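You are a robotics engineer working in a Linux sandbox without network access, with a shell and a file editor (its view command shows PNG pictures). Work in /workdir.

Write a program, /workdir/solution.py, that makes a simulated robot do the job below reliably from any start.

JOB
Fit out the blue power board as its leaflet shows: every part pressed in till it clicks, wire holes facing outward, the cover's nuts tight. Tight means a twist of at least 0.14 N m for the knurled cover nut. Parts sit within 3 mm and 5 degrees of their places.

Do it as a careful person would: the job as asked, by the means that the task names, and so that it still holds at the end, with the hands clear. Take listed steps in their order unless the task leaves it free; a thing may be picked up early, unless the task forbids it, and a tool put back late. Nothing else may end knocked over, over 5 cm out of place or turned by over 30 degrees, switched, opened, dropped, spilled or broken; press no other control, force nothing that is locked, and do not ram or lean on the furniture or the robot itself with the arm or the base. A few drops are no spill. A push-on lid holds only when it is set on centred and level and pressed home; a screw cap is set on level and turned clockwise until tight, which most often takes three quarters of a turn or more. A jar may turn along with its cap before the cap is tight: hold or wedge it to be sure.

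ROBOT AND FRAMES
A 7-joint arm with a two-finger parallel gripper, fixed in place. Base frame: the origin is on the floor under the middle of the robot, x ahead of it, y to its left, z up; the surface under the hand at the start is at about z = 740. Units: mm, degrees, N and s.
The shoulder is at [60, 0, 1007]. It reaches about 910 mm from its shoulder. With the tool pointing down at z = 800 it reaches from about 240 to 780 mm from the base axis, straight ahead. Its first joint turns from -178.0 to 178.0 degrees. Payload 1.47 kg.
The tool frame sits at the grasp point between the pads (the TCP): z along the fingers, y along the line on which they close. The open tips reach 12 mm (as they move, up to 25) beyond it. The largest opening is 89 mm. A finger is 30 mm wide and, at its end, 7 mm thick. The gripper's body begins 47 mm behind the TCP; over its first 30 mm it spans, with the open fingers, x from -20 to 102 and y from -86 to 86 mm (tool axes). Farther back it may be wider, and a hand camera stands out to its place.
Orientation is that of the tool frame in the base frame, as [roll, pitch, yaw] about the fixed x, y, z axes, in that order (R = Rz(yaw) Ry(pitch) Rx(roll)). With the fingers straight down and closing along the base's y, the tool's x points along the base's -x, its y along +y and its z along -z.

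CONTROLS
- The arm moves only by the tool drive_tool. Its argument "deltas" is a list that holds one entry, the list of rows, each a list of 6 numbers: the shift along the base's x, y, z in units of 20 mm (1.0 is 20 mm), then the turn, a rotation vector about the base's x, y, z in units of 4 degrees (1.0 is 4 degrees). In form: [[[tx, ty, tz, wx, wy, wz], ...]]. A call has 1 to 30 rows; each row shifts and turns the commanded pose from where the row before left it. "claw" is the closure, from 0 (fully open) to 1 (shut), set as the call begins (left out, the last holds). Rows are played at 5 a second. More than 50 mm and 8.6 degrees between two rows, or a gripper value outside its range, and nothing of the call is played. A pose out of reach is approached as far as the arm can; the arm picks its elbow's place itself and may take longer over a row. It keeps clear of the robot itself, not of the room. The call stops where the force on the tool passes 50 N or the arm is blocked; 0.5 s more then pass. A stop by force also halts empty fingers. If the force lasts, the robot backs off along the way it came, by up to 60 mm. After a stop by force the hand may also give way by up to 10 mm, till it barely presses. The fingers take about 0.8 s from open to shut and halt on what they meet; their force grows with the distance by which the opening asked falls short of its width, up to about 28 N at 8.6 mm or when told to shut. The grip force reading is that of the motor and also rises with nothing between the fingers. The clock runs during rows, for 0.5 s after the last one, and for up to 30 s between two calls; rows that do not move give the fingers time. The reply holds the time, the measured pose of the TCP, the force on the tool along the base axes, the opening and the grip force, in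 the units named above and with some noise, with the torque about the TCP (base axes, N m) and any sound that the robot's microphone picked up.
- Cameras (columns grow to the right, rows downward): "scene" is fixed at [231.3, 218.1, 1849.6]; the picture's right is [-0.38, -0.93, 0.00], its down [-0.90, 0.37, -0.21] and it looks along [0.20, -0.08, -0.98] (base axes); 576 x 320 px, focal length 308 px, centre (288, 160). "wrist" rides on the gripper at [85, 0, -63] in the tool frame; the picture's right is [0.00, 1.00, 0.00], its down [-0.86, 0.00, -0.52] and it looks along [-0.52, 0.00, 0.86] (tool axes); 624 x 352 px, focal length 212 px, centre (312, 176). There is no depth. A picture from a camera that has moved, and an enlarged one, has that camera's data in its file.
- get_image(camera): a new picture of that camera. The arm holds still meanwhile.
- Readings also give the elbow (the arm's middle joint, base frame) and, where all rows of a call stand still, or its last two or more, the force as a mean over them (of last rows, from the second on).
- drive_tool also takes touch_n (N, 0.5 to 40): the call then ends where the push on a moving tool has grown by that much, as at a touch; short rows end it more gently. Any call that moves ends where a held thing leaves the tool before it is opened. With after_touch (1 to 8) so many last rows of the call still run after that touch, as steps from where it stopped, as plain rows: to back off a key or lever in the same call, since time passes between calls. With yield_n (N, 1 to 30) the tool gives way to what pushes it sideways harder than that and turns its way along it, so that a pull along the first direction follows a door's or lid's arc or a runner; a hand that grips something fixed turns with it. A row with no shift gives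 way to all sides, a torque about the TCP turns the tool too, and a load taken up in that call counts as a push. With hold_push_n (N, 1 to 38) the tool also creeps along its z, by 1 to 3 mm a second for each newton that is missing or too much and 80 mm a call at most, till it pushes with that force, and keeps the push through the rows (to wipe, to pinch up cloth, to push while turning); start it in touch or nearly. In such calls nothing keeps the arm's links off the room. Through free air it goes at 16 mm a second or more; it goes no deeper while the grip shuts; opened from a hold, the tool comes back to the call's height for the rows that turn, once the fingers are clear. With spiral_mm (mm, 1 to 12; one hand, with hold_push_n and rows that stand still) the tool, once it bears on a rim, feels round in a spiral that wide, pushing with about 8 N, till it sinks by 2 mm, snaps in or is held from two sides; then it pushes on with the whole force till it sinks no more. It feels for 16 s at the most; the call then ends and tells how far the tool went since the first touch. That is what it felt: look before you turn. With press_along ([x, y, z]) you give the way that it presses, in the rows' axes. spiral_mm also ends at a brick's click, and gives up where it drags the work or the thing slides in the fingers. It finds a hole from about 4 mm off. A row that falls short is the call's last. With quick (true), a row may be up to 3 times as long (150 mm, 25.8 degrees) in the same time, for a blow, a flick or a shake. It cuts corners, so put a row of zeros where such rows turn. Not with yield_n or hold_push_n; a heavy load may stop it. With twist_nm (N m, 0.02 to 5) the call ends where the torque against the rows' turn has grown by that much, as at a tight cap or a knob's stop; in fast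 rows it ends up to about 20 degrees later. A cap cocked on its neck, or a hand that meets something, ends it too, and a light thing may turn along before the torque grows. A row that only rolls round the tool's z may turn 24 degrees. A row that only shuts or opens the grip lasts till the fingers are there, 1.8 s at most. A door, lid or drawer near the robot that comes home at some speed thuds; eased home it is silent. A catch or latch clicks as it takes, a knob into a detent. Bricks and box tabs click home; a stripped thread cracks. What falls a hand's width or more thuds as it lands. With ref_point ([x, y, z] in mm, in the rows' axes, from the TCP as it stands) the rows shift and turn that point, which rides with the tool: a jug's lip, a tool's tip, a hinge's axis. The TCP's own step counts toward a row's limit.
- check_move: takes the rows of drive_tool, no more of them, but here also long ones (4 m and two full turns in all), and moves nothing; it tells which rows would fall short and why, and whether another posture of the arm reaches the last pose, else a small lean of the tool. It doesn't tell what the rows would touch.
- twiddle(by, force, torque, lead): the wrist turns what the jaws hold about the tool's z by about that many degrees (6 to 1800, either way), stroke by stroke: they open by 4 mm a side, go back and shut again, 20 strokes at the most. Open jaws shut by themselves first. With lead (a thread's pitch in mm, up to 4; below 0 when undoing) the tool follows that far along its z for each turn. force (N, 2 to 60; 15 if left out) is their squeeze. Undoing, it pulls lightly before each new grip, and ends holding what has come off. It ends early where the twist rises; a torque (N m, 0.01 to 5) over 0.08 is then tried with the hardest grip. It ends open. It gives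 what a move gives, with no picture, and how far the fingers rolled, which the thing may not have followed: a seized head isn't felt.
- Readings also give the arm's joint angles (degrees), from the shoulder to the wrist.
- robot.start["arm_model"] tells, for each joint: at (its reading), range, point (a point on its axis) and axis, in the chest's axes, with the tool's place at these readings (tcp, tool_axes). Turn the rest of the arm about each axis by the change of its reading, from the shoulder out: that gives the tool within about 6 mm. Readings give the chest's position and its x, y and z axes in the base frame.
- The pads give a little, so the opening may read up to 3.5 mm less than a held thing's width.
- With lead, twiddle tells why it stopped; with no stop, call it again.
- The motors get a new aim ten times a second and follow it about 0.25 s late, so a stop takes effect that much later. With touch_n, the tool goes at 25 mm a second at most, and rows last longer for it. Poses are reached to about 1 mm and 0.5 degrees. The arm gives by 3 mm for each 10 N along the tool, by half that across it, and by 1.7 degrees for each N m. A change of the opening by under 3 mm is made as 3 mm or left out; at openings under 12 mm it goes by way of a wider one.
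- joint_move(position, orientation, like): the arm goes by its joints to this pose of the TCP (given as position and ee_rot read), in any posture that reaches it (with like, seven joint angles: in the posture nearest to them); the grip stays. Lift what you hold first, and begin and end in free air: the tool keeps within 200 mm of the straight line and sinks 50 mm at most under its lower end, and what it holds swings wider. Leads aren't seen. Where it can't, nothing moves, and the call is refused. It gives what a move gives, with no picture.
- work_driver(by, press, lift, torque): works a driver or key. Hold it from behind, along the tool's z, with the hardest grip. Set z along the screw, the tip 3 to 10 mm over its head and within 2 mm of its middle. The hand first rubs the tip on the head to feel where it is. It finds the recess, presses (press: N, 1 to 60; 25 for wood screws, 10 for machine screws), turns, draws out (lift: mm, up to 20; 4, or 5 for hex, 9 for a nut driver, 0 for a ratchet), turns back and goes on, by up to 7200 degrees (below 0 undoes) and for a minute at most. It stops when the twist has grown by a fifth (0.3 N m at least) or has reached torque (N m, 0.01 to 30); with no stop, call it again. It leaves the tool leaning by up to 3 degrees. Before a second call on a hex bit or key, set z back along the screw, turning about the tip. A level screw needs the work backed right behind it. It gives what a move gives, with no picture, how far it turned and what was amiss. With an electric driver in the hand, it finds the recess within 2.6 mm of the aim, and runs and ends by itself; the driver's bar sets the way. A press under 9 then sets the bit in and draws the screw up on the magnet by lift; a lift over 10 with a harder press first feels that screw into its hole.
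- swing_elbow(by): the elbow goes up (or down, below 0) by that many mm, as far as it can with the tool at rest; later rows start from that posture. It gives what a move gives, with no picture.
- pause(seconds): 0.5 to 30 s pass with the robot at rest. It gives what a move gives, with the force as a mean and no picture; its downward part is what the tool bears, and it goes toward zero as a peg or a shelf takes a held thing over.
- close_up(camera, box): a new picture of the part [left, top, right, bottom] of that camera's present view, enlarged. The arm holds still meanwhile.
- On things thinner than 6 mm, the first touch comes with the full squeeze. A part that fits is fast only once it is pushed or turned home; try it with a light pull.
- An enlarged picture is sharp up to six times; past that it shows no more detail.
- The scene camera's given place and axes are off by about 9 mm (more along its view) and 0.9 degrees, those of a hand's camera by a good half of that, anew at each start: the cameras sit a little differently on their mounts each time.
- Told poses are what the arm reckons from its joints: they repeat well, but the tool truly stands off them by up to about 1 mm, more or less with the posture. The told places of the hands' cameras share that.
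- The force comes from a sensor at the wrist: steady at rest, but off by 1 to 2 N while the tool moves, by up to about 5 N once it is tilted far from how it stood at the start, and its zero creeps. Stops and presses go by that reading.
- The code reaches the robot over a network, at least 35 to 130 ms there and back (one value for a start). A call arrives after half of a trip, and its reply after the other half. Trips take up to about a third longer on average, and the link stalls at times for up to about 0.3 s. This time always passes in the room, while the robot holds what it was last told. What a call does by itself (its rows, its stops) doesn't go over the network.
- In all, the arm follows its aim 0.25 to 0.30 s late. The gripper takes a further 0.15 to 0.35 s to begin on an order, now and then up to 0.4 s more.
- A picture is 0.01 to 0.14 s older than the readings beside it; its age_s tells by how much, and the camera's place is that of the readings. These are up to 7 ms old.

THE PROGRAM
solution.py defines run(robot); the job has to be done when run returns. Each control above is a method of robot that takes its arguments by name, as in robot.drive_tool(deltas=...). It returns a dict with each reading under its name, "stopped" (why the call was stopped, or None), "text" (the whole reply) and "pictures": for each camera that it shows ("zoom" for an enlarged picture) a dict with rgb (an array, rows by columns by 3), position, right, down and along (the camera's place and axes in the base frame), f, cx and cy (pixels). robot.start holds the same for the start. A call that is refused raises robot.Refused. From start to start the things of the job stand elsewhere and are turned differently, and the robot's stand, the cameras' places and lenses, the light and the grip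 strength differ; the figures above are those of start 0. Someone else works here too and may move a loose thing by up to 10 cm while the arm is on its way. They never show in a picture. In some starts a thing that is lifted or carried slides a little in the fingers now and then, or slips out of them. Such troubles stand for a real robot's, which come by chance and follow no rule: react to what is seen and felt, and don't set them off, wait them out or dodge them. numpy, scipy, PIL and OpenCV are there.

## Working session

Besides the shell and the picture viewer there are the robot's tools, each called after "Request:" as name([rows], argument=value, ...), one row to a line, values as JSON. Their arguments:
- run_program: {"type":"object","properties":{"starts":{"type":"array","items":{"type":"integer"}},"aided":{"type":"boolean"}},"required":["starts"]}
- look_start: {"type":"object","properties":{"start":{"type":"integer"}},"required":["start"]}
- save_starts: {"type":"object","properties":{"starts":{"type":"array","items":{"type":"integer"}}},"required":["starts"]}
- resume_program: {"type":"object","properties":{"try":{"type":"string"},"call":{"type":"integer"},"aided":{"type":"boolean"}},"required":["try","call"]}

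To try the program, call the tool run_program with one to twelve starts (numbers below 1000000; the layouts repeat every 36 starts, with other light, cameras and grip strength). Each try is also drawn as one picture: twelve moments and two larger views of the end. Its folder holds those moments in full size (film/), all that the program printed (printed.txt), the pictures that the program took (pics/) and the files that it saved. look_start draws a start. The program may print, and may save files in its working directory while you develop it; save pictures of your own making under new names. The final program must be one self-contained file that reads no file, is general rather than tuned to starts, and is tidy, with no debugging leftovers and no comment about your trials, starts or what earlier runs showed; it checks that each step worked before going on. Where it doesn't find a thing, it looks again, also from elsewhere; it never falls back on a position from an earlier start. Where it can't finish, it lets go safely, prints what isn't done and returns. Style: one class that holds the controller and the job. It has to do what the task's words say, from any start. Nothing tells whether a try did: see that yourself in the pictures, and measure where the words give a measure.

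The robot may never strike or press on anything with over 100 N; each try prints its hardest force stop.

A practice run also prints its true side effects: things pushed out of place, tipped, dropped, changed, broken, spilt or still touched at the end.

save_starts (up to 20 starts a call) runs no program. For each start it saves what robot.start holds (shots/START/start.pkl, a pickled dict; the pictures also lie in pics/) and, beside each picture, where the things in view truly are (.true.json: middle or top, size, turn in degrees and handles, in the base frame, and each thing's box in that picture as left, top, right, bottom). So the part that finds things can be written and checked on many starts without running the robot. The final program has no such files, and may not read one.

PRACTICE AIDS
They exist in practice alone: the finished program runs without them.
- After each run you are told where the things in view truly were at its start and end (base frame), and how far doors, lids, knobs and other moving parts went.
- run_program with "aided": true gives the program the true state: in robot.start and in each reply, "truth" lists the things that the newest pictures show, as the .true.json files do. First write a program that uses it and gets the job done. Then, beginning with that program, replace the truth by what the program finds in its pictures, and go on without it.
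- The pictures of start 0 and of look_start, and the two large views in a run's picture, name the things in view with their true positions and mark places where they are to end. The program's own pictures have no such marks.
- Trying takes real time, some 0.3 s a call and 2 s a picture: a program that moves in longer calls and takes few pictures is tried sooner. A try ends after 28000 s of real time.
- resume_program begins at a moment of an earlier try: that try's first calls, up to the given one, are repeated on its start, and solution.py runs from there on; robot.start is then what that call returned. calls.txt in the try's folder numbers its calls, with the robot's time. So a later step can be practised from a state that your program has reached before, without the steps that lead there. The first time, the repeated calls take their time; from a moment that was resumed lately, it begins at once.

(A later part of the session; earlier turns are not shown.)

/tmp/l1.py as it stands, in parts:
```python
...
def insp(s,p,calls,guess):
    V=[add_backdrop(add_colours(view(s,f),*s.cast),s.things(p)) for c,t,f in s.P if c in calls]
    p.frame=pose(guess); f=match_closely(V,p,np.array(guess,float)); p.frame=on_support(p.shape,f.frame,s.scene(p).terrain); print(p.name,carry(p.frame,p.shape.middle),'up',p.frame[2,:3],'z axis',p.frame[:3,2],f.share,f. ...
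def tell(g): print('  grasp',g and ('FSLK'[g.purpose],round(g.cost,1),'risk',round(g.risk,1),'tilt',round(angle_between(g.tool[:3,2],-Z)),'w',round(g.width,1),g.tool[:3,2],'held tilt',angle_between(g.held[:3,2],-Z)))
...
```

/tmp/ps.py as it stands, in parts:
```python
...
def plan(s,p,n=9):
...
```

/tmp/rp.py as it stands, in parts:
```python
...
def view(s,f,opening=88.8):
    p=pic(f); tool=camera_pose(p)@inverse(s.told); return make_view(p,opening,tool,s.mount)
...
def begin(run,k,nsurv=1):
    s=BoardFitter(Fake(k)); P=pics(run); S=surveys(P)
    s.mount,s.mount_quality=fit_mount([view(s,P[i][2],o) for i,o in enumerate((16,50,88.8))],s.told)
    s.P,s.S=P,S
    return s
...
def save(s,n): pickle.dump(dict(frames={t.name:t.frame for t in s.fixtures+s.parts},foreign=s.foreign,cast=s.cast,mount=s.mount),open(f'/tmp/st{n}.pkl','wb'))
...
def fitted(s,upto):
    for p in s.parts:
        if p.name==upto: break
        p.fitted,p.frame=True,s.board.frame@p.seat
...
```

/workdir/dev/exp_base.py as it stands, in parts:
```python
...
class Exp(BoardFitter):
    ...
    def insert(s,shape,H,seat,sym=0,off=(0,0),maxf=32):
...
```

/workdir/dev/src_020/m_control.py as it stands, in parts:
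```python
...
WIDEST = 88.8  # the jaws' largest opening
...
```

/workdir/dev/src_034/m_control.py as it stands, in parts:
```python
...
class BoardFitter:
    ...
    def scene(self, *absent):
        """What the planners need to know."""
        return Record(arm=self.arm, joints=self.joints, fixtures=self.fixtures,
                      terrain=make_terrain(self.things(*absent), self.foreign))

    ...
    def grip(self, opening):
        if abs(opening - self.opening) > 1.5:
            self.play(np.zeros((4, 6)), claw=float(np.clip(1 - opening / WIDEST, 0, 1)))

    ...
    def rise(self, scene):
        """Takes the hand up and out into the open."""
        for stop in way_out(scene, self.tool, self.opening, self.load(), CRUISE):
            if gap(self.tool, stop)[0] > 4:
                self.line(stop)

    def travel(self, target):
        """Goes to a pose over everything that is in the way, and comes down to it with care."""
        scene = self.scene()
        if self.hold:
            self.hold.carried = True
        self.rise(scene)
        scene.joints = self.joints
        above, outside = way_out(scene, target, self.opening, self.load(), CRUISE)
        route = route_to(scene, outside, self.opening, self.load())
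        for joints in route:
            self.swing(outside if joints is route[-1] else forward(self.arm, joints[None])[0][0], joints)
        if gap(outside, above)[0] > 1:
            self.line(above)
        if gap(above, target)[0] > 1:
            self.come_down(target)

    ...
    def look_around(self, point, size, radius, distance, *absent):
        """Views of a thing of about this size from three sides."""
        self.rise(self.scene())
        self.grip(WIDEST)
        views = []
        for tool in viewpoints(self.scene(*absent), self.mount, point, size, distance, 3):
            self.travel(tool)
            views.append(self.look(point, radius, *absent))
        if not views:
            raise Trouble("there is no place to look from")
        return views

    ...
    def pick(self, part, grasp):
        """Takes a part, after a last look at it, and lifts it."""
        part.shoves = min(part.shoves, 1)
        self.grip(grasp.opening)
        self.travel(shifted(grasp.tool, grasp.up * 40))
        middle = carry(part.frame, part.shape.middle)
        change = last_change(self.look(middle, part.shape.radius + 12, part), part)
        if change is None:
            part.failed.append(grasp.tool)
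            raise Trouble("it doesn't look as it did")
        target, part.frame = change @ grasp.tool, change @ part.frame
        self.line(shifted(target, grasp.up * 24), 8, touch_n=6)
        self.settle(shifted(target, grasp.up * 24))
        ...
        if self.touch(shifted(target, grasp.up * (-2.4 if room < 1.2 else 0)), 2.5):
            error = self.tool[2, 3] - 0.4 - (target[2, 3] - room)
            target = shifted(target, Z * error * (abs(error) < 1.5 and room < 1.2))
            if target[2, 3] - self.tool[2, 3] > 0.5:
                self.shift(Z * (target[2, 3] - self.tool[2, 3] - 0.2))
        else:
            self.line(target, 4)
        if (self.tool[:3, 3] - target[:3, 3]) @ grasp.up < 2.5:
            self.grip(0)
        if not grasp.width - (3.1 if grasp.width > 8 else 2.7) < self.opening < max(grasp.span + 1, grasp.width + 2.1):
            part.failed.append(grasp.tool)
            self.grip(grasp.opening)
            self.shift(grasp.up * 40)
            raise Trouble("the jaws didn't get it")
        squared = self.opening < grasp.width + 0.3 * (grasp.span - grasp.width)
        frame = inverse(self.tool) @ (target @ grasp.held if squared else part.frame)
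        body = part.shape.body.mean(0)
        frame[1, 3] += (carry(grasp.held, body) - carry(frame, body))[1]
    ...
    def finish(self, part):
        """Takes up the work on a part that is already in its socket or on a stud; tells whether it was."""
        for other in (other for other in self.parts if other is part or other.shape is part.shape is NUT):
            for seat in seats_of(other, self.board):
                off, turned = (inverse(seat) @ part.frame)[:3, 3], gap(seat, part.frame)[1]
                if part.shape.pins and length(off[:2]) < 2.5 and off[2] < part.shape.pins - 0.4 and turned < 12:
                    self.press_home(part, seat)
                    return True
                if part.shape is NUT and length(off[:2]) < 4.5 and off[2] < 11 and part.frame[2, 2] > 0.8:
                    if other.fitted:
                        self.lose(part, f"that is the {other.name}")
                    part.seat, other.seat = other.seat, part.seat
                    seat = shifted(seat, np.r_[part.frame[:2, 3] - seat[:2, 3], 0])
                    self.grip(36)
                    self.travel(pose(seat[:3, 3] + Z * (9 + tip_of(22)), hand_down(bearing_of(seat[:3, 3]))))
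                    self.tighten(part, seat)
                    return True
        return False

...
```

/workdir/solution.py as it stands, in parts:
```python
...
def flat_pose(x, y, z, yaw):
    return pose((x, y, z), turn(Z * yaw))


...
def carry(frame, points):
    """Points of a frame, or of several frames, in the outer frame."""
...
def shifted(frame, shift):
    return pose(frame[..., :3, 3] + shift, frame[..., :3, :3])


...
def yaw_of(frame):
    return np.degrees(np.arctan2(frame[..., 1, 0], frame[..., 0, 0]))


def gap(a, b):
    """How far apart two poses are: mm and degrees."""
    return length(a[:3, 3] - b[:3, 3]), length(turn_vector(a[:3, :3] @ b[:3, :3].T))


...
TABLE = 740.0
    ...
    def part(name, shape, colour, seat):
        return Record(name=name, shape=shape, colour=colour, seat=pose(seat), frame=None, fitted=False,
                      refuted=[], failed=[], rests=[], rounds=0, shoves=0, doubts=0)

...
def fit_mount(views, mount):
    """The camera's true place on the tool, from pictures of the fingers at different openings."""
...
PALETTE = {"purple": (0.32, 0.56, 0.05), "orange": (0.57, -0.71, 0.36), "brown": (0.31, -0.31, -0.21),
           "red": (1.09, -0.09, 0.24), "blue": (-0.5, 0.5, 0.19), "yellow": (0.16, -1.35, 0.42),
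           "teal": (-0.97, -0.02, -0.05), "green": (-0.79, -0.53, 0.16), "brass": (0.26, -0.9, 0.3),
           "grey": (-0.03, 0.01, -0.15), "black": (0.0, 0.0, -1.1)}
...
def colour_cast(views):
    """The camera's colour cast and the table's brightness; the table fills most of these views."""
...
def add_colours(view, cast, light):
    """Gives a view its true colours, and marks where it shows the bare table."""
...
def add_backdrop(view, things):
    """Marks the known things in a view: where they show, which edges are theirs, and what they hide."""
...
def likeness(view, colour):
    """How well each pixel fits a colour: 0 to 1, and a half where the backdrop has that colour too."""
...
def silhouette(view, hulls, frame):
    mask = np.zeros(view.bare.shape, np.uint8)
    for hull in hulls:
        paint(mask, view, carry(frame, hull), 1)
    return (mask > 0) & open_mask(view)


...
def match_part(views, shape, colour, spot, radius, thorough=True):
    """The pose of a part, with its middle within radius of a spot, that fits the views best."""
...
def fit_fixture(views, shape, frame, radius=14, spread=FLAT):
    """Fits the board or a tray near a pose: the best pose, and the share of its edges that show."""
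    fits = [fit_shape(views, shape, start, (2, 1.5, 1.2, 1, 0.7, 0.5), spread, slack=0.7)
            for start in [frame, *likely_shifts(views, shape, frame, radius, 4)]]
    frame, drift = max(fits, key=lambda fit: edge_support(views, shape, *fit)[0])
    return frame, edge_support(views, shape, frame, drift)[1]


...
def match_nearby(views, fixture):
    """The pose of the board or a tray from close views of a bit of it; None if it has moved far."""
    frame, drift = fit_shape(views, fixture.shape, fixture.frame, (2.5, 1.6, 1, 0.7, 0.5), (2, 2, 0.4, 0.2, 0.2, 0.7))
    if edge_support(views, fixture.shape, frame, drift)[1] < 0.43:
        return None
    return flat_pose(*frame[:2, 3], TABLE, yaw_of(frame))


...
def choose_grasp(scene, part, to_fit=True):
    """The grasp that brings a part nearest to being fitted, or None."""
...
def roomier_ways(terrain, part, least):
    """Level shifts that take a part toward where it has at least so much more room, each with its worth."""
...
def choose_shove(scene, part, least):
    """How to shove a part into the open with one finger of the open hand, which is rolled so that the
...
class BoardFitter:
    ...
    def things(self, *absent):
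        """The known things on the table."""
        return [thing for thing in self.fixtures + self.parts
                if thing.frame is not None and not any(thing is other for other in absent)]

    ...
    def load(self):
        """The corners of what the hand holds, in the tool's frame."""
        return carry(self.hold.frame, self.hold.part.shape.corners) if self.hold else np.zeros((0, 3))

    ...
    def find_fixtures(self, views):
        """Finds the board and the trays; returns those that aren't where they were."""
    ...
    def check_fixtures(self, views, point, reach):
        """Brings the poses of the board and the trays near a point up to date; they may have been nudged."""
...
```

View /tmp/a196.png

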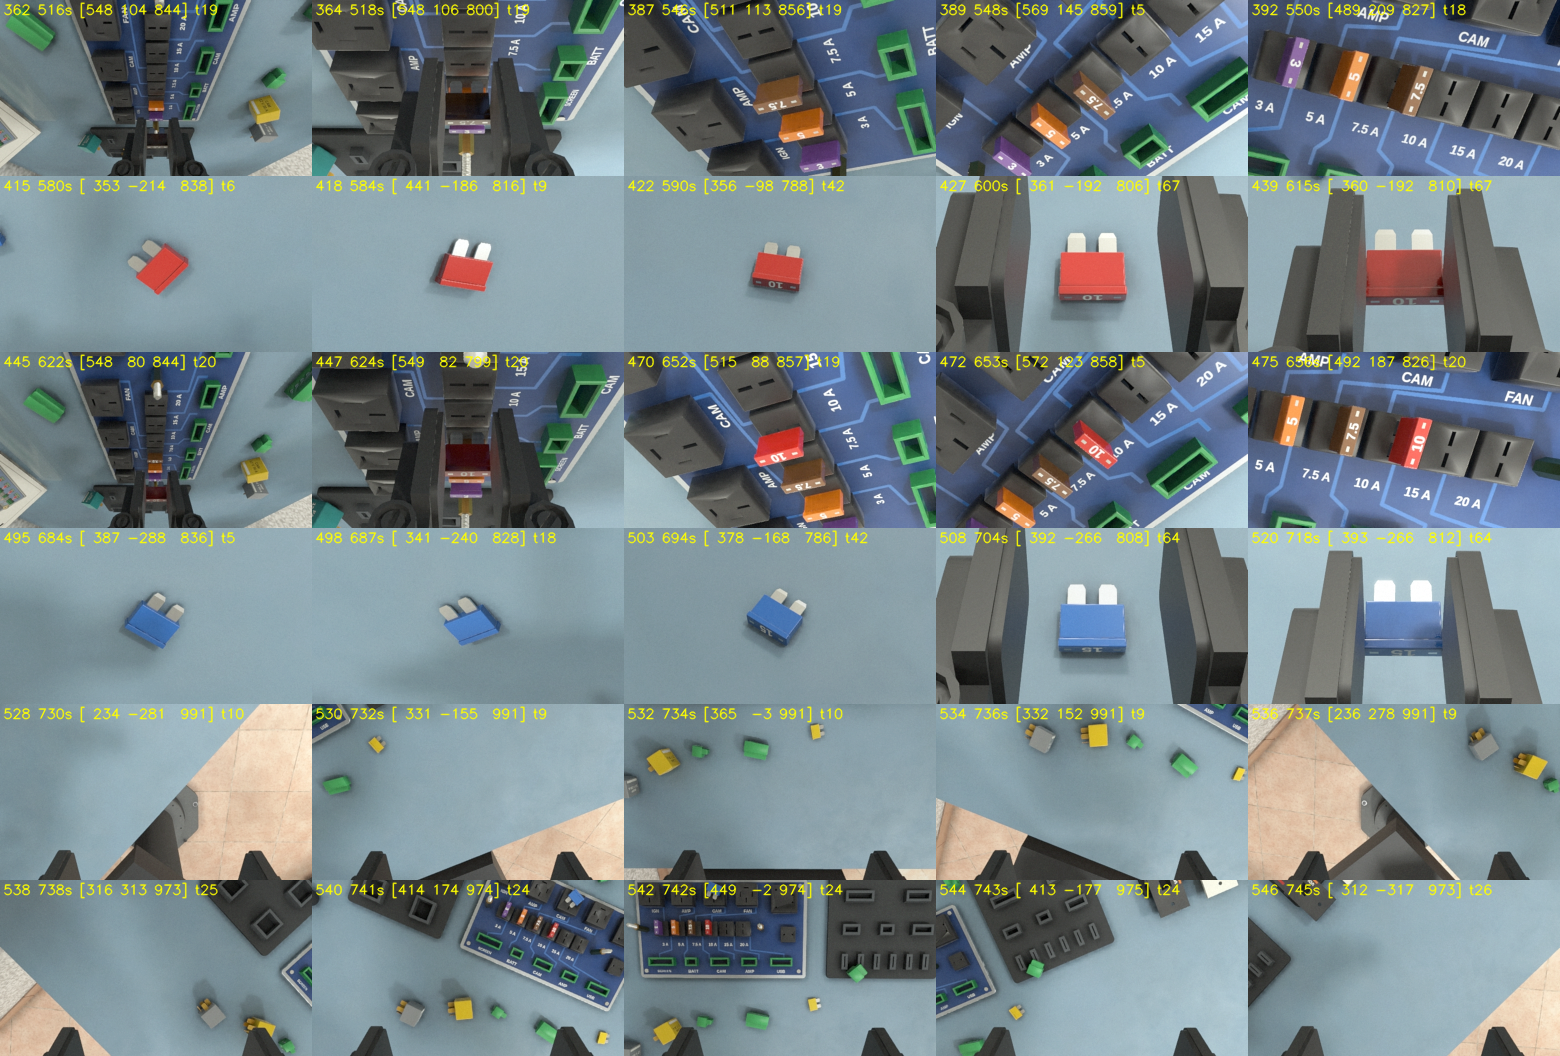

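View /tmp/b196.png

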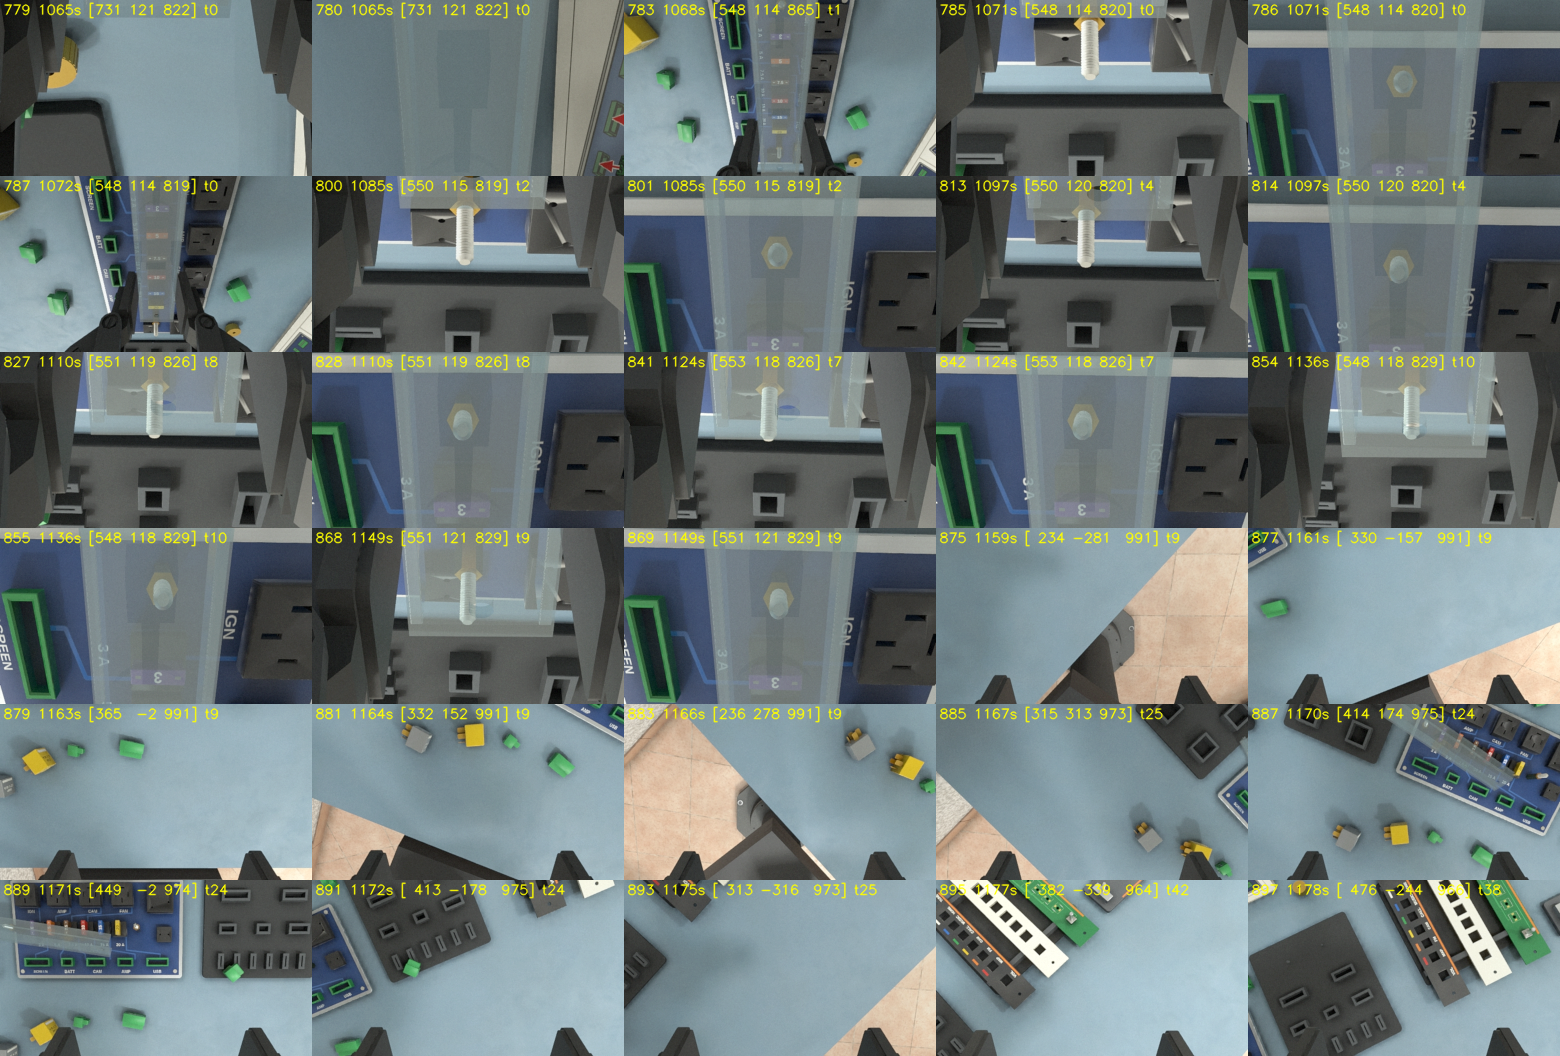

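```bash
cd /workdir/dev; export OMP_NUM_THREADS=1; cat ed.py; python3 - <<'E'
p='src/m_control.py'; s=open(p).read()
def sub(a,b):
    global s
    assert s.count(a)==1,(a,s.count(a)); s=s.replace(a,b)
sub('''    def travel(self, target):''','''    def set_jaws(self, opening):
        """Sets the empty jaws up in the open, where they can't close on anything."""
        self.rise(self.scene())
        self.grip(opening)

    def travel(self, target):''')
assert s.count('''        self.rise(self.scene())
        self.grip(WIDEST)
''')==2
s=s.replace('''        self.rise(self.scene())
        self.grip(WIDEST)
''','''        self.set_jaws(WIDEST)
''')
sub('''        self.grip(grasp.opening)
        self.travel(''','''        self.set_jaws(grasp.opening)
        self.travel(''')
sub('''        self.grip(WIDEST)
        self.travel(shifted(plan.tool''','''        self.set_jaws(WIDEST)
        self.travel(shifted(plan.tool''')
sub('''        self.grip(0)
        self.travel(shifted(plan.tool''','''        self.set_jaws(0)
        self.travel(shifted(plan.tool''')
sub('''        self.grip(0)
        self.travel(shifted(above''','''        self.set_jaws(0)
        self.travel(shifted(above''')
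sub('''self.grip(36)''','''self.set_jaws(36)''')
open(p,'w').write(s)
E
python3 build.py final; cp ../solution.py solution_035a.py; grep -n "^STUD_TOP\|^COVER_REST\|STUD_TOP =" ../solution.py; cat /tmp/l1.py; cat /tmp/rp.py | head -40; sed -n '/^def rate/,/^def rotations_of/p;/^def likeness/,/^def ridges/p;/^def tip_of/,/^def hand_points/p;/^def tray_shape/,/^def box_corners/p;/^def hand_room/,/^def reachable/p;/^def make_terrain/,/^def clearance/p' ../solution.py; grep -n -A6 "^SMALL_TRAY" ../solution.py
```

```text
import glob
def sub(old,new,count=1):
    hits=[f for f in glob.glob('/workdir/dev/src/*.py')+['/workdir/dev/debug.py'] if old in open(f).read()]
    assert len(hits)==1 and (count==0 or open(hits[0]).read().count(old)==count),(old[:70],hits,[open(h).read().count(old) for h in hits])
    s=open(hits[0]).read(); open(hits[0],'w').write(s.replace(old,new))
def block(first,until,new):
    """replace from the text first up to (not including) the text until"""
    hits=[f for f in glob.glob('/workdir/dev/src/*.py')+['/workdir/dev/debug.py'] if first in open(f).read()]
    assert len(hits)==1,(first,hits); s=open(hits[0]).read(); assert s.count(first)==1,first
    a=s.index(first); b=len(s) if until is None else s.index(until,a+len(first)); open(hits[0],'w').write(s[:a]+new+s[b:])
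import sys; sys.path.insert(0,'/tmp')
from rp import *
def insp(s,p,calls,guess):
    V=[add_backdrop(add_colours(view(s,f),*s.cast),s.things(p)) for c,t,f in s.P if c in calls]
    p.frame=pose(guess); f=match_closely(V,p,np.array(guess,float)); p.frame=on_support(p.shape,f.frame,s.scene(p).terrain); print(p.name,carry(p.frame,p.shape.middle),'up',p.frame[2,:3],'z axis',p.frame[:3,2],f.share,f.score); return V
def tell(g): print('  grasp',g and ('FSLK'[g.purpose],round(g.cost,1),'risk',round(g.risk,1),'tilt',round(angle_between(g.tool[:3,2],-Z)),'w',round(g.width,1),g.tool[:3,2],'held tilt',angle_between(g.held[:3,2],-Z)))
if __name__=='__main__':
  s=restore('031_start188',188,188); fitted(s,'blue fuse'); p=part(s,'blue fuse'); insp(s,p,(713,715,718),(358,-494,744)); g=choose_grasp(s.scene(p),p); tell(g); save(s,'188b')
  T=s.scene(p).terrain
  for tilt in (60,67):
    a=next_grasps(p.shape,p.frame[None],X,tilt)[0]; print(a[:,:3,3],a[:,:3,2],reachable(s.arm,T,a),hand_room(T,a,(30,),'roomy'))
  s=restore('031_start198',198,198); fitted(s,'5 pole terminal'); p=part(s,'5 pole terminal'); insp(s,p,(2065,2069,2071),(340,-335,748)); g=choose_grasp(s.scene(p),p); tell(g); save(s,'198b')
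import sys; sys.path.insert(0,'/tmp'); sys.path.insert(0,'/workdir/dev')
from lp import *
import lib
class Fake:
    Refused=RuntimeError
    def __init__(s,k): s.start=pickle.load(open(f'/workdir/shots/{k}/start.pkl','rb'))
def view(s,f,opening=88.8):
    p=pic(f); tool=camera_pose(p)@inverse(s.told); return make_view(p,opening,tool,s.mount)
def surveys(P):
    out=[];i=0; F=[json.load(open(f[:-4]+'.json')) for _,_,f in P]
    g=[abs(q['position'][2]-1075)<16 for q in F]
    while i<len(P):
        if all(g[i:i+21]) and len(g[i:i+21])==21: out.append(i); i+=21
        else: i+=1
    return out
def begin(run,k,nsurv=1):
    s=BoardFitter(Fake(k)); P=pics(run); S=surveys(P)
    s.mount,s.mount_quality=fit_mount([view(s,P[i][2],o) for i,o in enumerate((16,50,88.8))],s.told)
    s.P,s.S=P,S
    return s
def resurvey(s,i,first=False):
    views=[view(s,f) for _,_,f in s.P[i:i+21]]
    s.cast=s.cast or colour_cast(views)
    s.find_fixtures([add_colours(v,*s.cast) for v in views]); s.find_parts(views,s.first_views if first else [])
    if not s.first_views: s.first_views=[keepsake(v) for v in views]
    s.stale=False; return views
def report(s): print('; '.join(f"{p.name} {None if p.frame is None else carry(p.frame,p.shape.middle).round().astype(int)}" for p in s.parts if not p.fitted))
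def save(s,n): pickle.dump(dict(frames={t.name:t.frame for t in s.fixtures+s.parts},foreign=s.foreign,cast=s.cast,mount=s.mount),open(f'/tmp/st{n}.pkl','wb'))
def restore(run,k,n):
    s=BoardFitter(Fake(k)); s.P=pics(run); s.S=surveys(s.P); d=pickle.load(open(f'/tmp/st{n}.pkl','rb'))
    for t in s.fixtures+s.parts: t.frame=d['frames'][t.name]
    s.foreign,s.cast,s.mount=d['foreign'],d['cast'],d['mount']; return s
def part(s,n): return [p for p in s.parts if p.name==n][0]
def fitted(s,upto):
    for p in s.parts:
        if p.name==upto: break
        p.fitted,p.frame=True,s.board.frame@p.seat
def show(s,views,out):
    m=mosaic(views,lambda v:v.colour,2,TABLE+2)[0]; im=gam(m,1.3); f=np.kron(s.foreign,np.ones((2,2))); 
    for msk,c in ((f>0,(255,0,255)),(np.kron(out_of_bounds(s.foreign),np.ones((2,2)))>0,(255,0,0)),(np.kron(bulky(carve(views)),np.ones((2,2)))>0,(0,255,255))):
def tray_shape(size, nests, pegs=()):
    solids = [(block(0, 0, 0, TRAY_TOP, *size), dict(corner=7, fillet=0.5))]
    solids += [(block(x, y, TRAY_TOP, z, wide + 7.2, deep + 7.2), dict(floor=False)) for x, y, z, wide, deep in nests]
    solids += [(block(x, y, TRAY_TOP, 9.5, 3.4, 3.4), dict(floor=False)) for x, y in pegs]
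    return solid_shape(solids, [rectangle(*nest, 3) for nest in nests], 3, size=size,
                       plate=solid_shape(solids[:1], [], 4))


def box_corners(box):
def tip_of(opening):
    """How far the fingertips reach beyond the TCP; they move on an arc."""
    return np.sqrt(55 ** 2 - (opening / 2 - 9) ** 2) - 29.9


@lru_cache(maxsize=256)
def hand_boxes(opening):
    half, tip = opening / 2, tip_of(opening)
    side = [(15.7, half, half + 7, tip - 40, tip), (10.5, half + 7, half + 13, tip - 40, tip - 10.5),
            (18, half + 2, half + 20, tip - 55, tip - 38), (18, min(half, 14), half + 36, -77, tip - 54)]
    boxes = [[(-x, min(s * a, s * b), z0), (x, max(s * a, s * b), z1)] for x, a, b, z0, z1 in side for s in (-1, 1)]
    return np.array(boxes + [[(-20, -52, -77), (20, 52, -50)]])


HAND_REAR = [[(45, -24, -105), (104, 24, -48)], [(-42, -52, -150), (38, 52, -77)], [(-54.5, -28, -135), (-42, 28, -78)],
             [(-46, -46, -250), (46, 46, -150)]]


@lru_cache(maxsize=256)
def hand_points(opening):
def likeness(view, colour):
    """How well each pixel fits a colour: 0 to 1, and a half where the backdrop has that colour too."""
    if colour not in view.likeness:
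        wanted = np.array(PALETTE[colour][:2], np.float32)
        strength, chroma = length(wanted), view.chroma.astype(np.float32)
        if strength > 0.1:
            nearest = np.clip(chroma @ wanted / strength ** 2, 0.5, 1.35 if strength < 0.6 else 1.8)
            width = 0.08 + 0.1 * strength * np.maximum(nearest, 1)
            like = 1 / (1 + (length(chroma - nearest[..., None] * wanted) / width) ** 4)
            like *= view.tinted
        else:
            like = 1 / (1 + (length(chroma) / 0.16) ** 4) * ~view.bare
        masked = (view.backdrop == tone_of(colour)) & ((colour != "grey") | (view.colour[..., 1] < 0.65 * view.light))
        view.likeness = dict(list(view.likeness.items())[-1:])  # only the last two colours are kept
        view.likeness[colour] = np.where(masked, np.minimum(like, 0.52), like).astype(np.float32)
    return view.likeness[colour]


# ---------------------------------------------------------------- searching for a part's pose

BINS = 8


def ridges(view):
def rate(views, shape, colour, frame, drift):
    """A pose with its score, the share of its edges that show, and how much of it has the colour."""
    score, share = edge_support(views, shape, frame, drift)
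    fills = []
    for view, shift in zip(views, drift):
        body = silhouette(view, shape.hulls, shifted(frame, shift))
        area = np.sum(likeness(view, colour)[body] - 0.5)
        if shape.blades:
            blades = silhouette(view, shape.blades, shifted(frame, shift)) & ~body
            area += np.sum(likeness(view, shape.metal)[blades] - 0.4)
        score += 0.6 * area * (project(view, frame[:3, 3])[1] / view.f) ** 2 / len(views)
        fills += [likeness(view, colour)[body].mean()] if body.any() else []
    sunk = TABLE - 1.5 - carry(frame, shape.corners)[:, 2].min()
    return Record(shape=shape, colour=colour, frame=frame, drift=drift, share=share, fill=np.mean(fills or 0),
                  score=score - shape.radius * max(0, sunk))


def best_of(*matches):
    return max(matches, key=lambda found: found.score)


def refine(views, shape, colour, frame, reach=2.5, **options):
    frame, drift = fit_shape(views, shape, frame, (reach, 0.65 * reach, 0.4 * reach, 0.8, 0.5), **options)
    return rate(views, shape, colour, frame, drift)


@lru_cache(maxsize=None)
def rotations_of(alike, resting):
def make_terrain(things, foreign):
    """Heights above the table: as they are, and widened for fingers, hand and arm to keep away by."""
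    grid = table_grid(4, TABLE)
    before = (grid[..., 0] < 290) & (np.abs(grid[..., 1]) < 450) & bulky(foreign)
    fine = np.roll(np.kron(foreign * ~before, np.ones((4, 4), np.float32)), (-2, -2), (0, 1))
    for thing in things:
        points = carry(thing.frame, skin(thing.shape))
        np.maximum.at(fine, cells(fine, points), (points[:, 2] - TABLE).astype(np.float32))
    coarse = widened(fine, 2)[::4, ::4].copy()
    low = np.where(fine > 60, -widened(-fine, 7), fine)  # fingertips find room under the leaflet's edge
    return Record(fine=fine, snug=widened(low, 1), roomy=widened(fine, 4), wide=widened(coarse, 4),
                  arm=widened(coarse, 15), room=4 * ndimage.distance_transform_edt((coarse == 0) & ~before),
                  inland=4 * ndimage.distance_transform_edt(foreign == 0))


def clearance(heights, points):
def hand_room(terrain, tools, openings, fingers="snug"):
    """How high the hand is above what is under it, at any of these openings."""
    room = np.inf
    for opening in openings:
        tips, rest = hand_points(round(opening))
        room = np.minimum(room, clearance(getattr(terrain, fingers), carry(tools, tips)))
    return np.minimum(room, clearance(terrain.roomy, carry(tools, rest)) - 2.5)


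def reachable(arm, terrain, tools):
344:SMALL_TRAY = tray_shape((170, 216), [(-60 + 24 * k, -82, 13.6, 1.7, 15.8) for k in range(6)]
345-                        + [(x, y, POCKET_TOP, 2.7 + 5.08 * poles, 7.8) for poles, (x, y) in POCKETS.items()],
346-                        [(-30, 72), (30, 72)])
347-RELAY_TRAY = tray_shape((152, 200), [(x, y, 18, 22.6, 24.5) for x in (-38, 38) for y in (-70, -5)]
348-                        + [(-38, 62.5, 13.5, 28, 28), (38, 62.5, 13.5, 15.8, 3.6)])
349-FUSE, RELAY, MODULE, BUZZER, NUT, COVER = (fuse_shape(), relay_shape(), module_shape(), buzzer_shape(), nut_shape(),
350-                                           cover_shape())
```

```bash
cd /workdir; export OMP_NUM_THREADS=1 OPENBLAS_NUM_THREADS=1; grep -n "STUD_TOP" solution.py | head -2; ls shots | tr '\n' ' ' | head -c 400; echo; cat dev/tools.py | head -8; cat > /tmp/c1.py <<'E'
import sys; sys.path.insert(0,'/tmp')
from l1 import *
k=sys.argv[1]
s=begin(f'034_start{k}',int(k))
if k=='200':
    i=[i for i in s.S if s.P[i][1]>1150][0]
    s.cast=colour_cast([view(s,f) for _,_,f in s.P[s.S[0]:s.S[0]+21]])
    views=[add_colours(view(s,f),*s.cast) for _,_,f in s.P[i:i+21]]; s.find_fixtures(views)
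    print([(f.name,f.frame[:3,3],yaw_of(f.frame)) for f in s.fixtures]); save(s,'200')
    p=part(s,'yellow fuse'); fitted(s,'yellow fuse')
    V=[add_backdrop(add_colours(view(s,f),*s.cast),s.things(p)) for c,t,f in s.P if c in (799,802,804)]
    f=match_part(V,p.shape,p.colour,np.array([557,-284,748.]),11); print(f.share,f.fill,f.score,carry(f.frame,p.shape.middle),f.frame[2,:3])
    for v in V:
        b=silhouette(v,p.shape.hulls,f.frame); print(np.median(v.colour[b],0),np.median(v.chroma[b].astype(float),0),v.tinted[b].mean(),likeness(v,'yellow')[b].mean())
    print(PALETTE['yellow'],s.cast)
else:
    views=[view(s,f) for _,_,f in s.P[s.S[0]:s.S[0]+21]]; s.cast=colour_cast(views); s.find_fixtures([add_colours(v,*s.cast) for v in views])
    p=part(s,'blue fuse'); V=insp(s,p,(252,254,257),(524,-257,748)); s.check_fixtures(V,p.frame[:3,3],20)
    print([(f.name,f.frame[:3,3],yaw_of(f.frame)) for f in s.fixtures]); save(s,'213')
    sc=s.scene(p); print(list(roomier_ways(sc.terrain,p,-12))); tell(choose_grasp(sc,p)); print(choose_shove(sc,p,-12))
E
sed -n '/^def chroma_of/,/^def paint/p' solution.py
```

```text
220:STUDS, STUD_TOP, SHOULDER, COVER_REST = (-113, 61), 50.0, 33.6, 21.6
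241:    rows += [cylinder_edges(x, 0, SHOULDER, STUD_TOP, 2.5, 3, 0.8, False) for x in STUDS]
0 1 10 11 12 13 14 15 16 17 18 182 186 188 189 19 198 2 20 21 22 23 24 25 26 27 28 29 3 30 31 32 33 34 35 4 5 6 7 8 9 
import sys,pickle,glob,os,time; sys.path.insert(0,'/workdir/dev')
from lib import *
np.set_printoptions(suppress=True,precision=2,linewidth=170)
def draw(view,shape,frame,img=None,color=(255,0,255),up=1,gain=1.6,hand=True):
    if img is None:
        img=(255*(view.rgb/255.)**(1/gain)).astype(np.uint8); img=cv2.resize(img,None,fx=up,fy=up,interpolation=cv2.INTER_CUBIC)
    idx,p,c=seen_edges(shape,carry(inverse(frame),view.camera[:3,3])); P=carry(frame,p); g=in_sight(view,P,hand=hand)
    T=shape.tangent[idx]@frame[:3,:3].T*shape.span[idx,None]*.22
def chroma_of(rgb):
    """Red and blue against green, whatever the brightness."""
    logs = np.log(rgb + 10)
    return logs[..., ::2] - logs[..., 1:2]


def tinge_of(view):
    """How a view's colours differ from the table's."""
    return cv2.GaussianBlur(chroma_of(view.colour) - chroma_of(view.colour[..., 1:2] * TABLE_TINT), (0, 0), 1.0)


def add_colours(view, cast, light):
    """Gives a view its true colours, and marks where it shows the bare table."""
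    view.colour /= cast
    view.chroma = chroma_of(view.colour).astype(np.float16)
    tinge = length(tinge_of(view))
    view.tinted, like = np.clip(tinge / 0.12 - 0.8, 0, 1).astype(np.float16), tinge < 0.085
    view.light = float(np.median(view.colour[..., 1][like])) if like.mean() > 0.15 else light
    view.bare = like & (view.colour[..., 1] > 0.3 * view.light)
    view.likeness, view.backdrop, view.explained = {}, np.zeros(like.shape, np.uint8), np.zeros(like.shape, np.uint8)
    return view


def paint(image, view, points, value):
```

Request:
save_starts(starts=[200,213])

```text
shots/200: start.pkl, pics/000_scene.true.json, pics/000_wrist.true.json
shots/213: start.pkl, pics/000_scene.true.json, pics/000_wrist.true.json
```

```bash
cd /workdir; export OMP_NUM_THREADS=1 OPENBLAS_NUM_THREADS=1; (timeout 100 python3 /tmp/c1.py 200 > /tmp/o200 2>&1 &  timeout 100 python3 /tmp/c1.py 213 > /tmp/o213 2>&1; wait); cat /tmp/o200 /tmp/o213
```

```text
Traceback (most recent call last):
  File "/tmp/c1.py", line 6, in <module>
    i=[i for i in s.S if s.P[i][1]>1150][0]
      ~~~~~~~~~~~~~~~~~~~~~~~~~~~~~~~~~~^^^
IndexError: list index out of range
blue fuse [ 516.91 -242.48  746.46] up [ 1.   -0.03  0.05] z axis [-0.4   0.91  0.05] 0.6093932010095479 54.98446232889111
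Traceback (most recent call last):
  File "/tmp/c1.py", line 18, in <module>
    p=part(s,'blue fuse'); V=insp(s,p,(252,254,257),(524,-257,748)); s.check_fixtures(V,p.frame[:3,3],20)
                                                                     ~~~~~~~~~~~~~~~~^^^^^^^^^^^^^^^^^^^^
  File "/workdir/dev/lib.py", line 2252, in check_fixtures
    self.measure_fixture(fixture)
    ~~~~~~~~~~~~~~~~~~~~^^^^^^^^^
  File "/workdir/dev/lib.py", line 2238, in measure_fixture
    views = self.look_around(fixture.frame[:3, 3] + Z * 25, 30, 125, 260, fixture)
  File "/workdir/dev/lib.py", line 2175, in look_around
    self.travel(tool)
    ~~~~~~~~~~~^^^^^^
  File "/workdir/dev/lib.py", line 2137, in travel
    self.swing(outside if joints is route[-1] else forward(self.arm, joints[None])[0][0], joints)
    ~~~~~~~~~~^^^^^^^^^^^^^^^^^^^^^^^^^^^^^^^^^^^^^^^^^^^^^^^^^^^^^^^^^^^^^^^^^^^^^^^^^^^^^^^^^^^
  File "/workdir/dev/lib.py", line 2097, in swing
    self.note(self.robot.joint_move(position=target[:3, 3].tolist(), orientation=angles.tolist(),
              ^^^^^^^^^^^^^^^^^^^^^
AttributeError: 'Fake' object has no attribute 'joint_move'
```

```bash
cd /workdir; export OMP_NUM_THREADS=1 OPENBLAS_NUM_THREADS=1; cat > /tmp/c1.py <<'E'
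import sys; sys.path.insert(0,'/tmp')
from l1 import *
k=sys.argv[1]
s=begin(f'034_start{k}',int(k)); print('q1',s.mount_quality)
m,q=fit_mount([view(s,s.P[24+i][2],o) for i,o in enumerate((16,50,88.8))],s.told); print('q2',q,gap(m,s.mount),gap(m,s.told),gap(s.mount,s.told))
if q>s.mount_quality: s.mount=m
first=[view(s,f) for _,_,f in s.P[3:24]]; s.cast=colour_cast(first)
def tray(calls):
    V=[add_colours(view(s,f),*s.cast) for c,t,f in s.P if c in calls]; T=s.fixtures[1]
    fr,sh=fit_fixture(V,T.shape,T.frame); print('tray',fr[:3,3],yaw_of(fr),sh); T.frame=flat_pose(*fr[:2,3],TABLE,yaw_of(fr))
if k=='200':
    i=[i for i,q in enumerate(s.P) if q[0]==807][0]
    views=[add_colours(view(s,f),*s.cast) for _,_,f in s.P[i:i+21]]; s.find_fixtures(views)
    print([(f.name,f.frame[:3,3],yaw_of(f.frame)) for f in s.fixtures]); save(s,'200')
    p=part(s,'yellow fuse'); fitted(s,'yellow fuse')
    V=[add_backdrop(add_colours(view(s,f),*s.cast),s.things(p)) for c,t,f in s.P if c in (799,802,804)]
    f=match_part(V,p.shape,p.colour,np.array([557,-284,748.]),11); print(f.share,f.fill,f.score,carry(f.frame,p.shape.middle),f.frame[2,:3])
    for v in V:
        b=silhouette(v,p.shape.hulls,f.frame); print(np.median(v.colour[b],0),np.median(v.chroma[b].astype(float),0),v.tinted[b].mean(),likeness(v,'yellow')[b].mean())
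    print(PALETTE['yellow'],s.cast)
else:
    s.find_fixtures([add_colours(v,*s.cast) for v in first]); tray((216,219,221))
    p=part(s,'blue fuse'); V=insp(s,p,(252,254,257),(524,-257,748)); print(match_nearby([add_backdrop(v,s.things(s.fixtures[1])) for v in V],s.fixtures[1]))
    print([(f.name,f.frame[:3,3],yaw_of(f.frame)) for f in s.fixtures]); save(s,'213')
    sc=s.scene(p); print(list(roomier_ways(sc.terrain,p,-12))); tell(choose_grasp(sc,p)); print(choose_shove(sc,p,-12))
E
(timeout 80 python3 /tmp/c1.py 200 > /tmp/o200 2>&1 &  timeout 80 python3 /tmp/c1.py 213 > /tmp/o213 2>&1; wait); cat /tmp/o200 /tmp/o213; grep -A12 "^PALETTE" solution.py; python3 -c "
import json
for t in json.load(open('shots/213/pics/000_scene.true.json')) + json.load(open('shots/213/pics/000_wrist.true.json')):
    if 'holder' in str(t) or 'blue blade' in str(t): print(t)
" 2>&1 | cut -c1-250
```

```text
q1 0.9504397342536829
q2 0.6264626309006988 (np.float64(37.71022933512475), np.float64(0.2504119967050218)) (np.float64(20.403896831693732), np.float64(0.8908300656598329)) (np.float64(17.394537717950843), np.float64(0.7967875733687007))
[('board', array([547.67, -88.59, 740.48]), np.float64(-89.14334273969689)), ('small tray', array([ 589.78, -306.63,  739.96]), np.float64(-89.09162562545212)), ('relay tray', array([571.31, 229.61, 738.67]), np.float64(-89.97433094703842))]
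0.7039895508928922 0.39062867 41.0719074101339 [ 556.97 -283.43  747.37] [1.   0.02 0.05]
[242.48 253.57 130.72] [-0.04 -0.58] 0.9883 0.6305047
[242.27 253.17 191.89] [-0.04 -0.26] 0.998 0.26759028
[234.12 249.91 183.9 ] [-0.06 -0.28] 0.9805 0.24775039
(0.16, -1.35, 0.42) (array([1.05, 1.  , 0.98], dtype=float32), 164.69155883789062)
q1 0.43113086043065835
q2 0.9428943623488089 (np.float64(2.967626650687821), np.float64(1.5733408943540532)) (np.float64(8.432284012506093), np.float64(0.6787818607835601)) (np.float64(10.102527981529908), np.float64(1.4323946747198557))
tray [ 582.53 -244.58  739.46] -90.57248010406438 0.2858650354932804
blue fuse [ 518.49 -241.16  748.63] up [ 1.   -0.    0.03] z axis [-0.41  0.91  0.03] 0.716562391966415 78.56827265088774
None
[('board', array([423.81,  53.32, 740.1 ]), np.float64(-177.78939541863227)), ('small tray', array([ 582.53, -244.58,  740.  ]), np.float64(-90.5724801040644)), ('relay tray', array([574.39, 223.46, 738.54]), np.float64(-89.9062551500879))]
[(np.float64(9.25), array([12.,  0.,  0.])), (np.float64(9.25), array([11.59,  3.11,  0.  ])), (np.float64(10.430339887498949), array([10.39,  6.  ,  0.  ])), (np.float64(11.416407864998739), array([  8.28, -30.91,   0.  ])), (np.float64(11.038404810405298), array([ 16.  , -27.71,   0.  ])), (np.float64(12.25), array([ 8.49, -8.49,  0.  ])), (np.float64(10.25), array([10.39, -6.  ,  0.  ])), (np.float64(9.25), array([11.59, -3.11,  0.  ]))]
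  grasp None
None
PALETTE = {"purple": (0.32, 0.56, 0.05), "orange": (0.57, -0.71, 0.36), "brown": (0.31, -0.31, -0.21),
           "red": (1.09, -0.09, 0.24), "blue": (-0.5, 0.5, 0.19), "yellow": (0.16, -1.35, 0.42),
           "teal": (-0.97, -0.02, -0.05), "green": (-0.79, -0.53, 0.16), "brass": (0.26, -0.9, 0.3),
           "grey": (-0.03, 0.01, -0.15), "black": (0.0, 0.0, -1.1)}
TABLE_TINT = np.array([0.82, 1.0, 1.11], np.float32)


def colour_cast(views):
    """The camera's colour cast and the table's brightness; the table fills most of these views."""
    smooth = np.vstack([view.colour[::4, ::4][(length(slopes.dx) + length(slopes.dy))[::4, ::4] < 5 * slopes.grain]
                        for view, slopes in zip(views, map(slopes_of, views))])
    smooth = smooth[smooth[:, 1] > 60]
    tints = smooth / smooth[:, 1:2]
Traceback (most recent call last):
  File "<string>", line 3, in <module>
    for t in json.load(open('shots/213/pics/000_scene.true.json')) + json.load(open('shots/213/pics/000_wrist.true.json')):
             ~~~~~~~~~~~~~~~~~~~~~~~~~~~~~~~~~~~~~~~~~~~~~~~~~~~~~~^~~~~~~~~~~~~~~~~~~~~~~~~~~~~~~~~~~~~~~~~~~~~~~~~~~~~~~
TypeError: unsupported operand type(s) for +: 'dict' and 'dict'
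```

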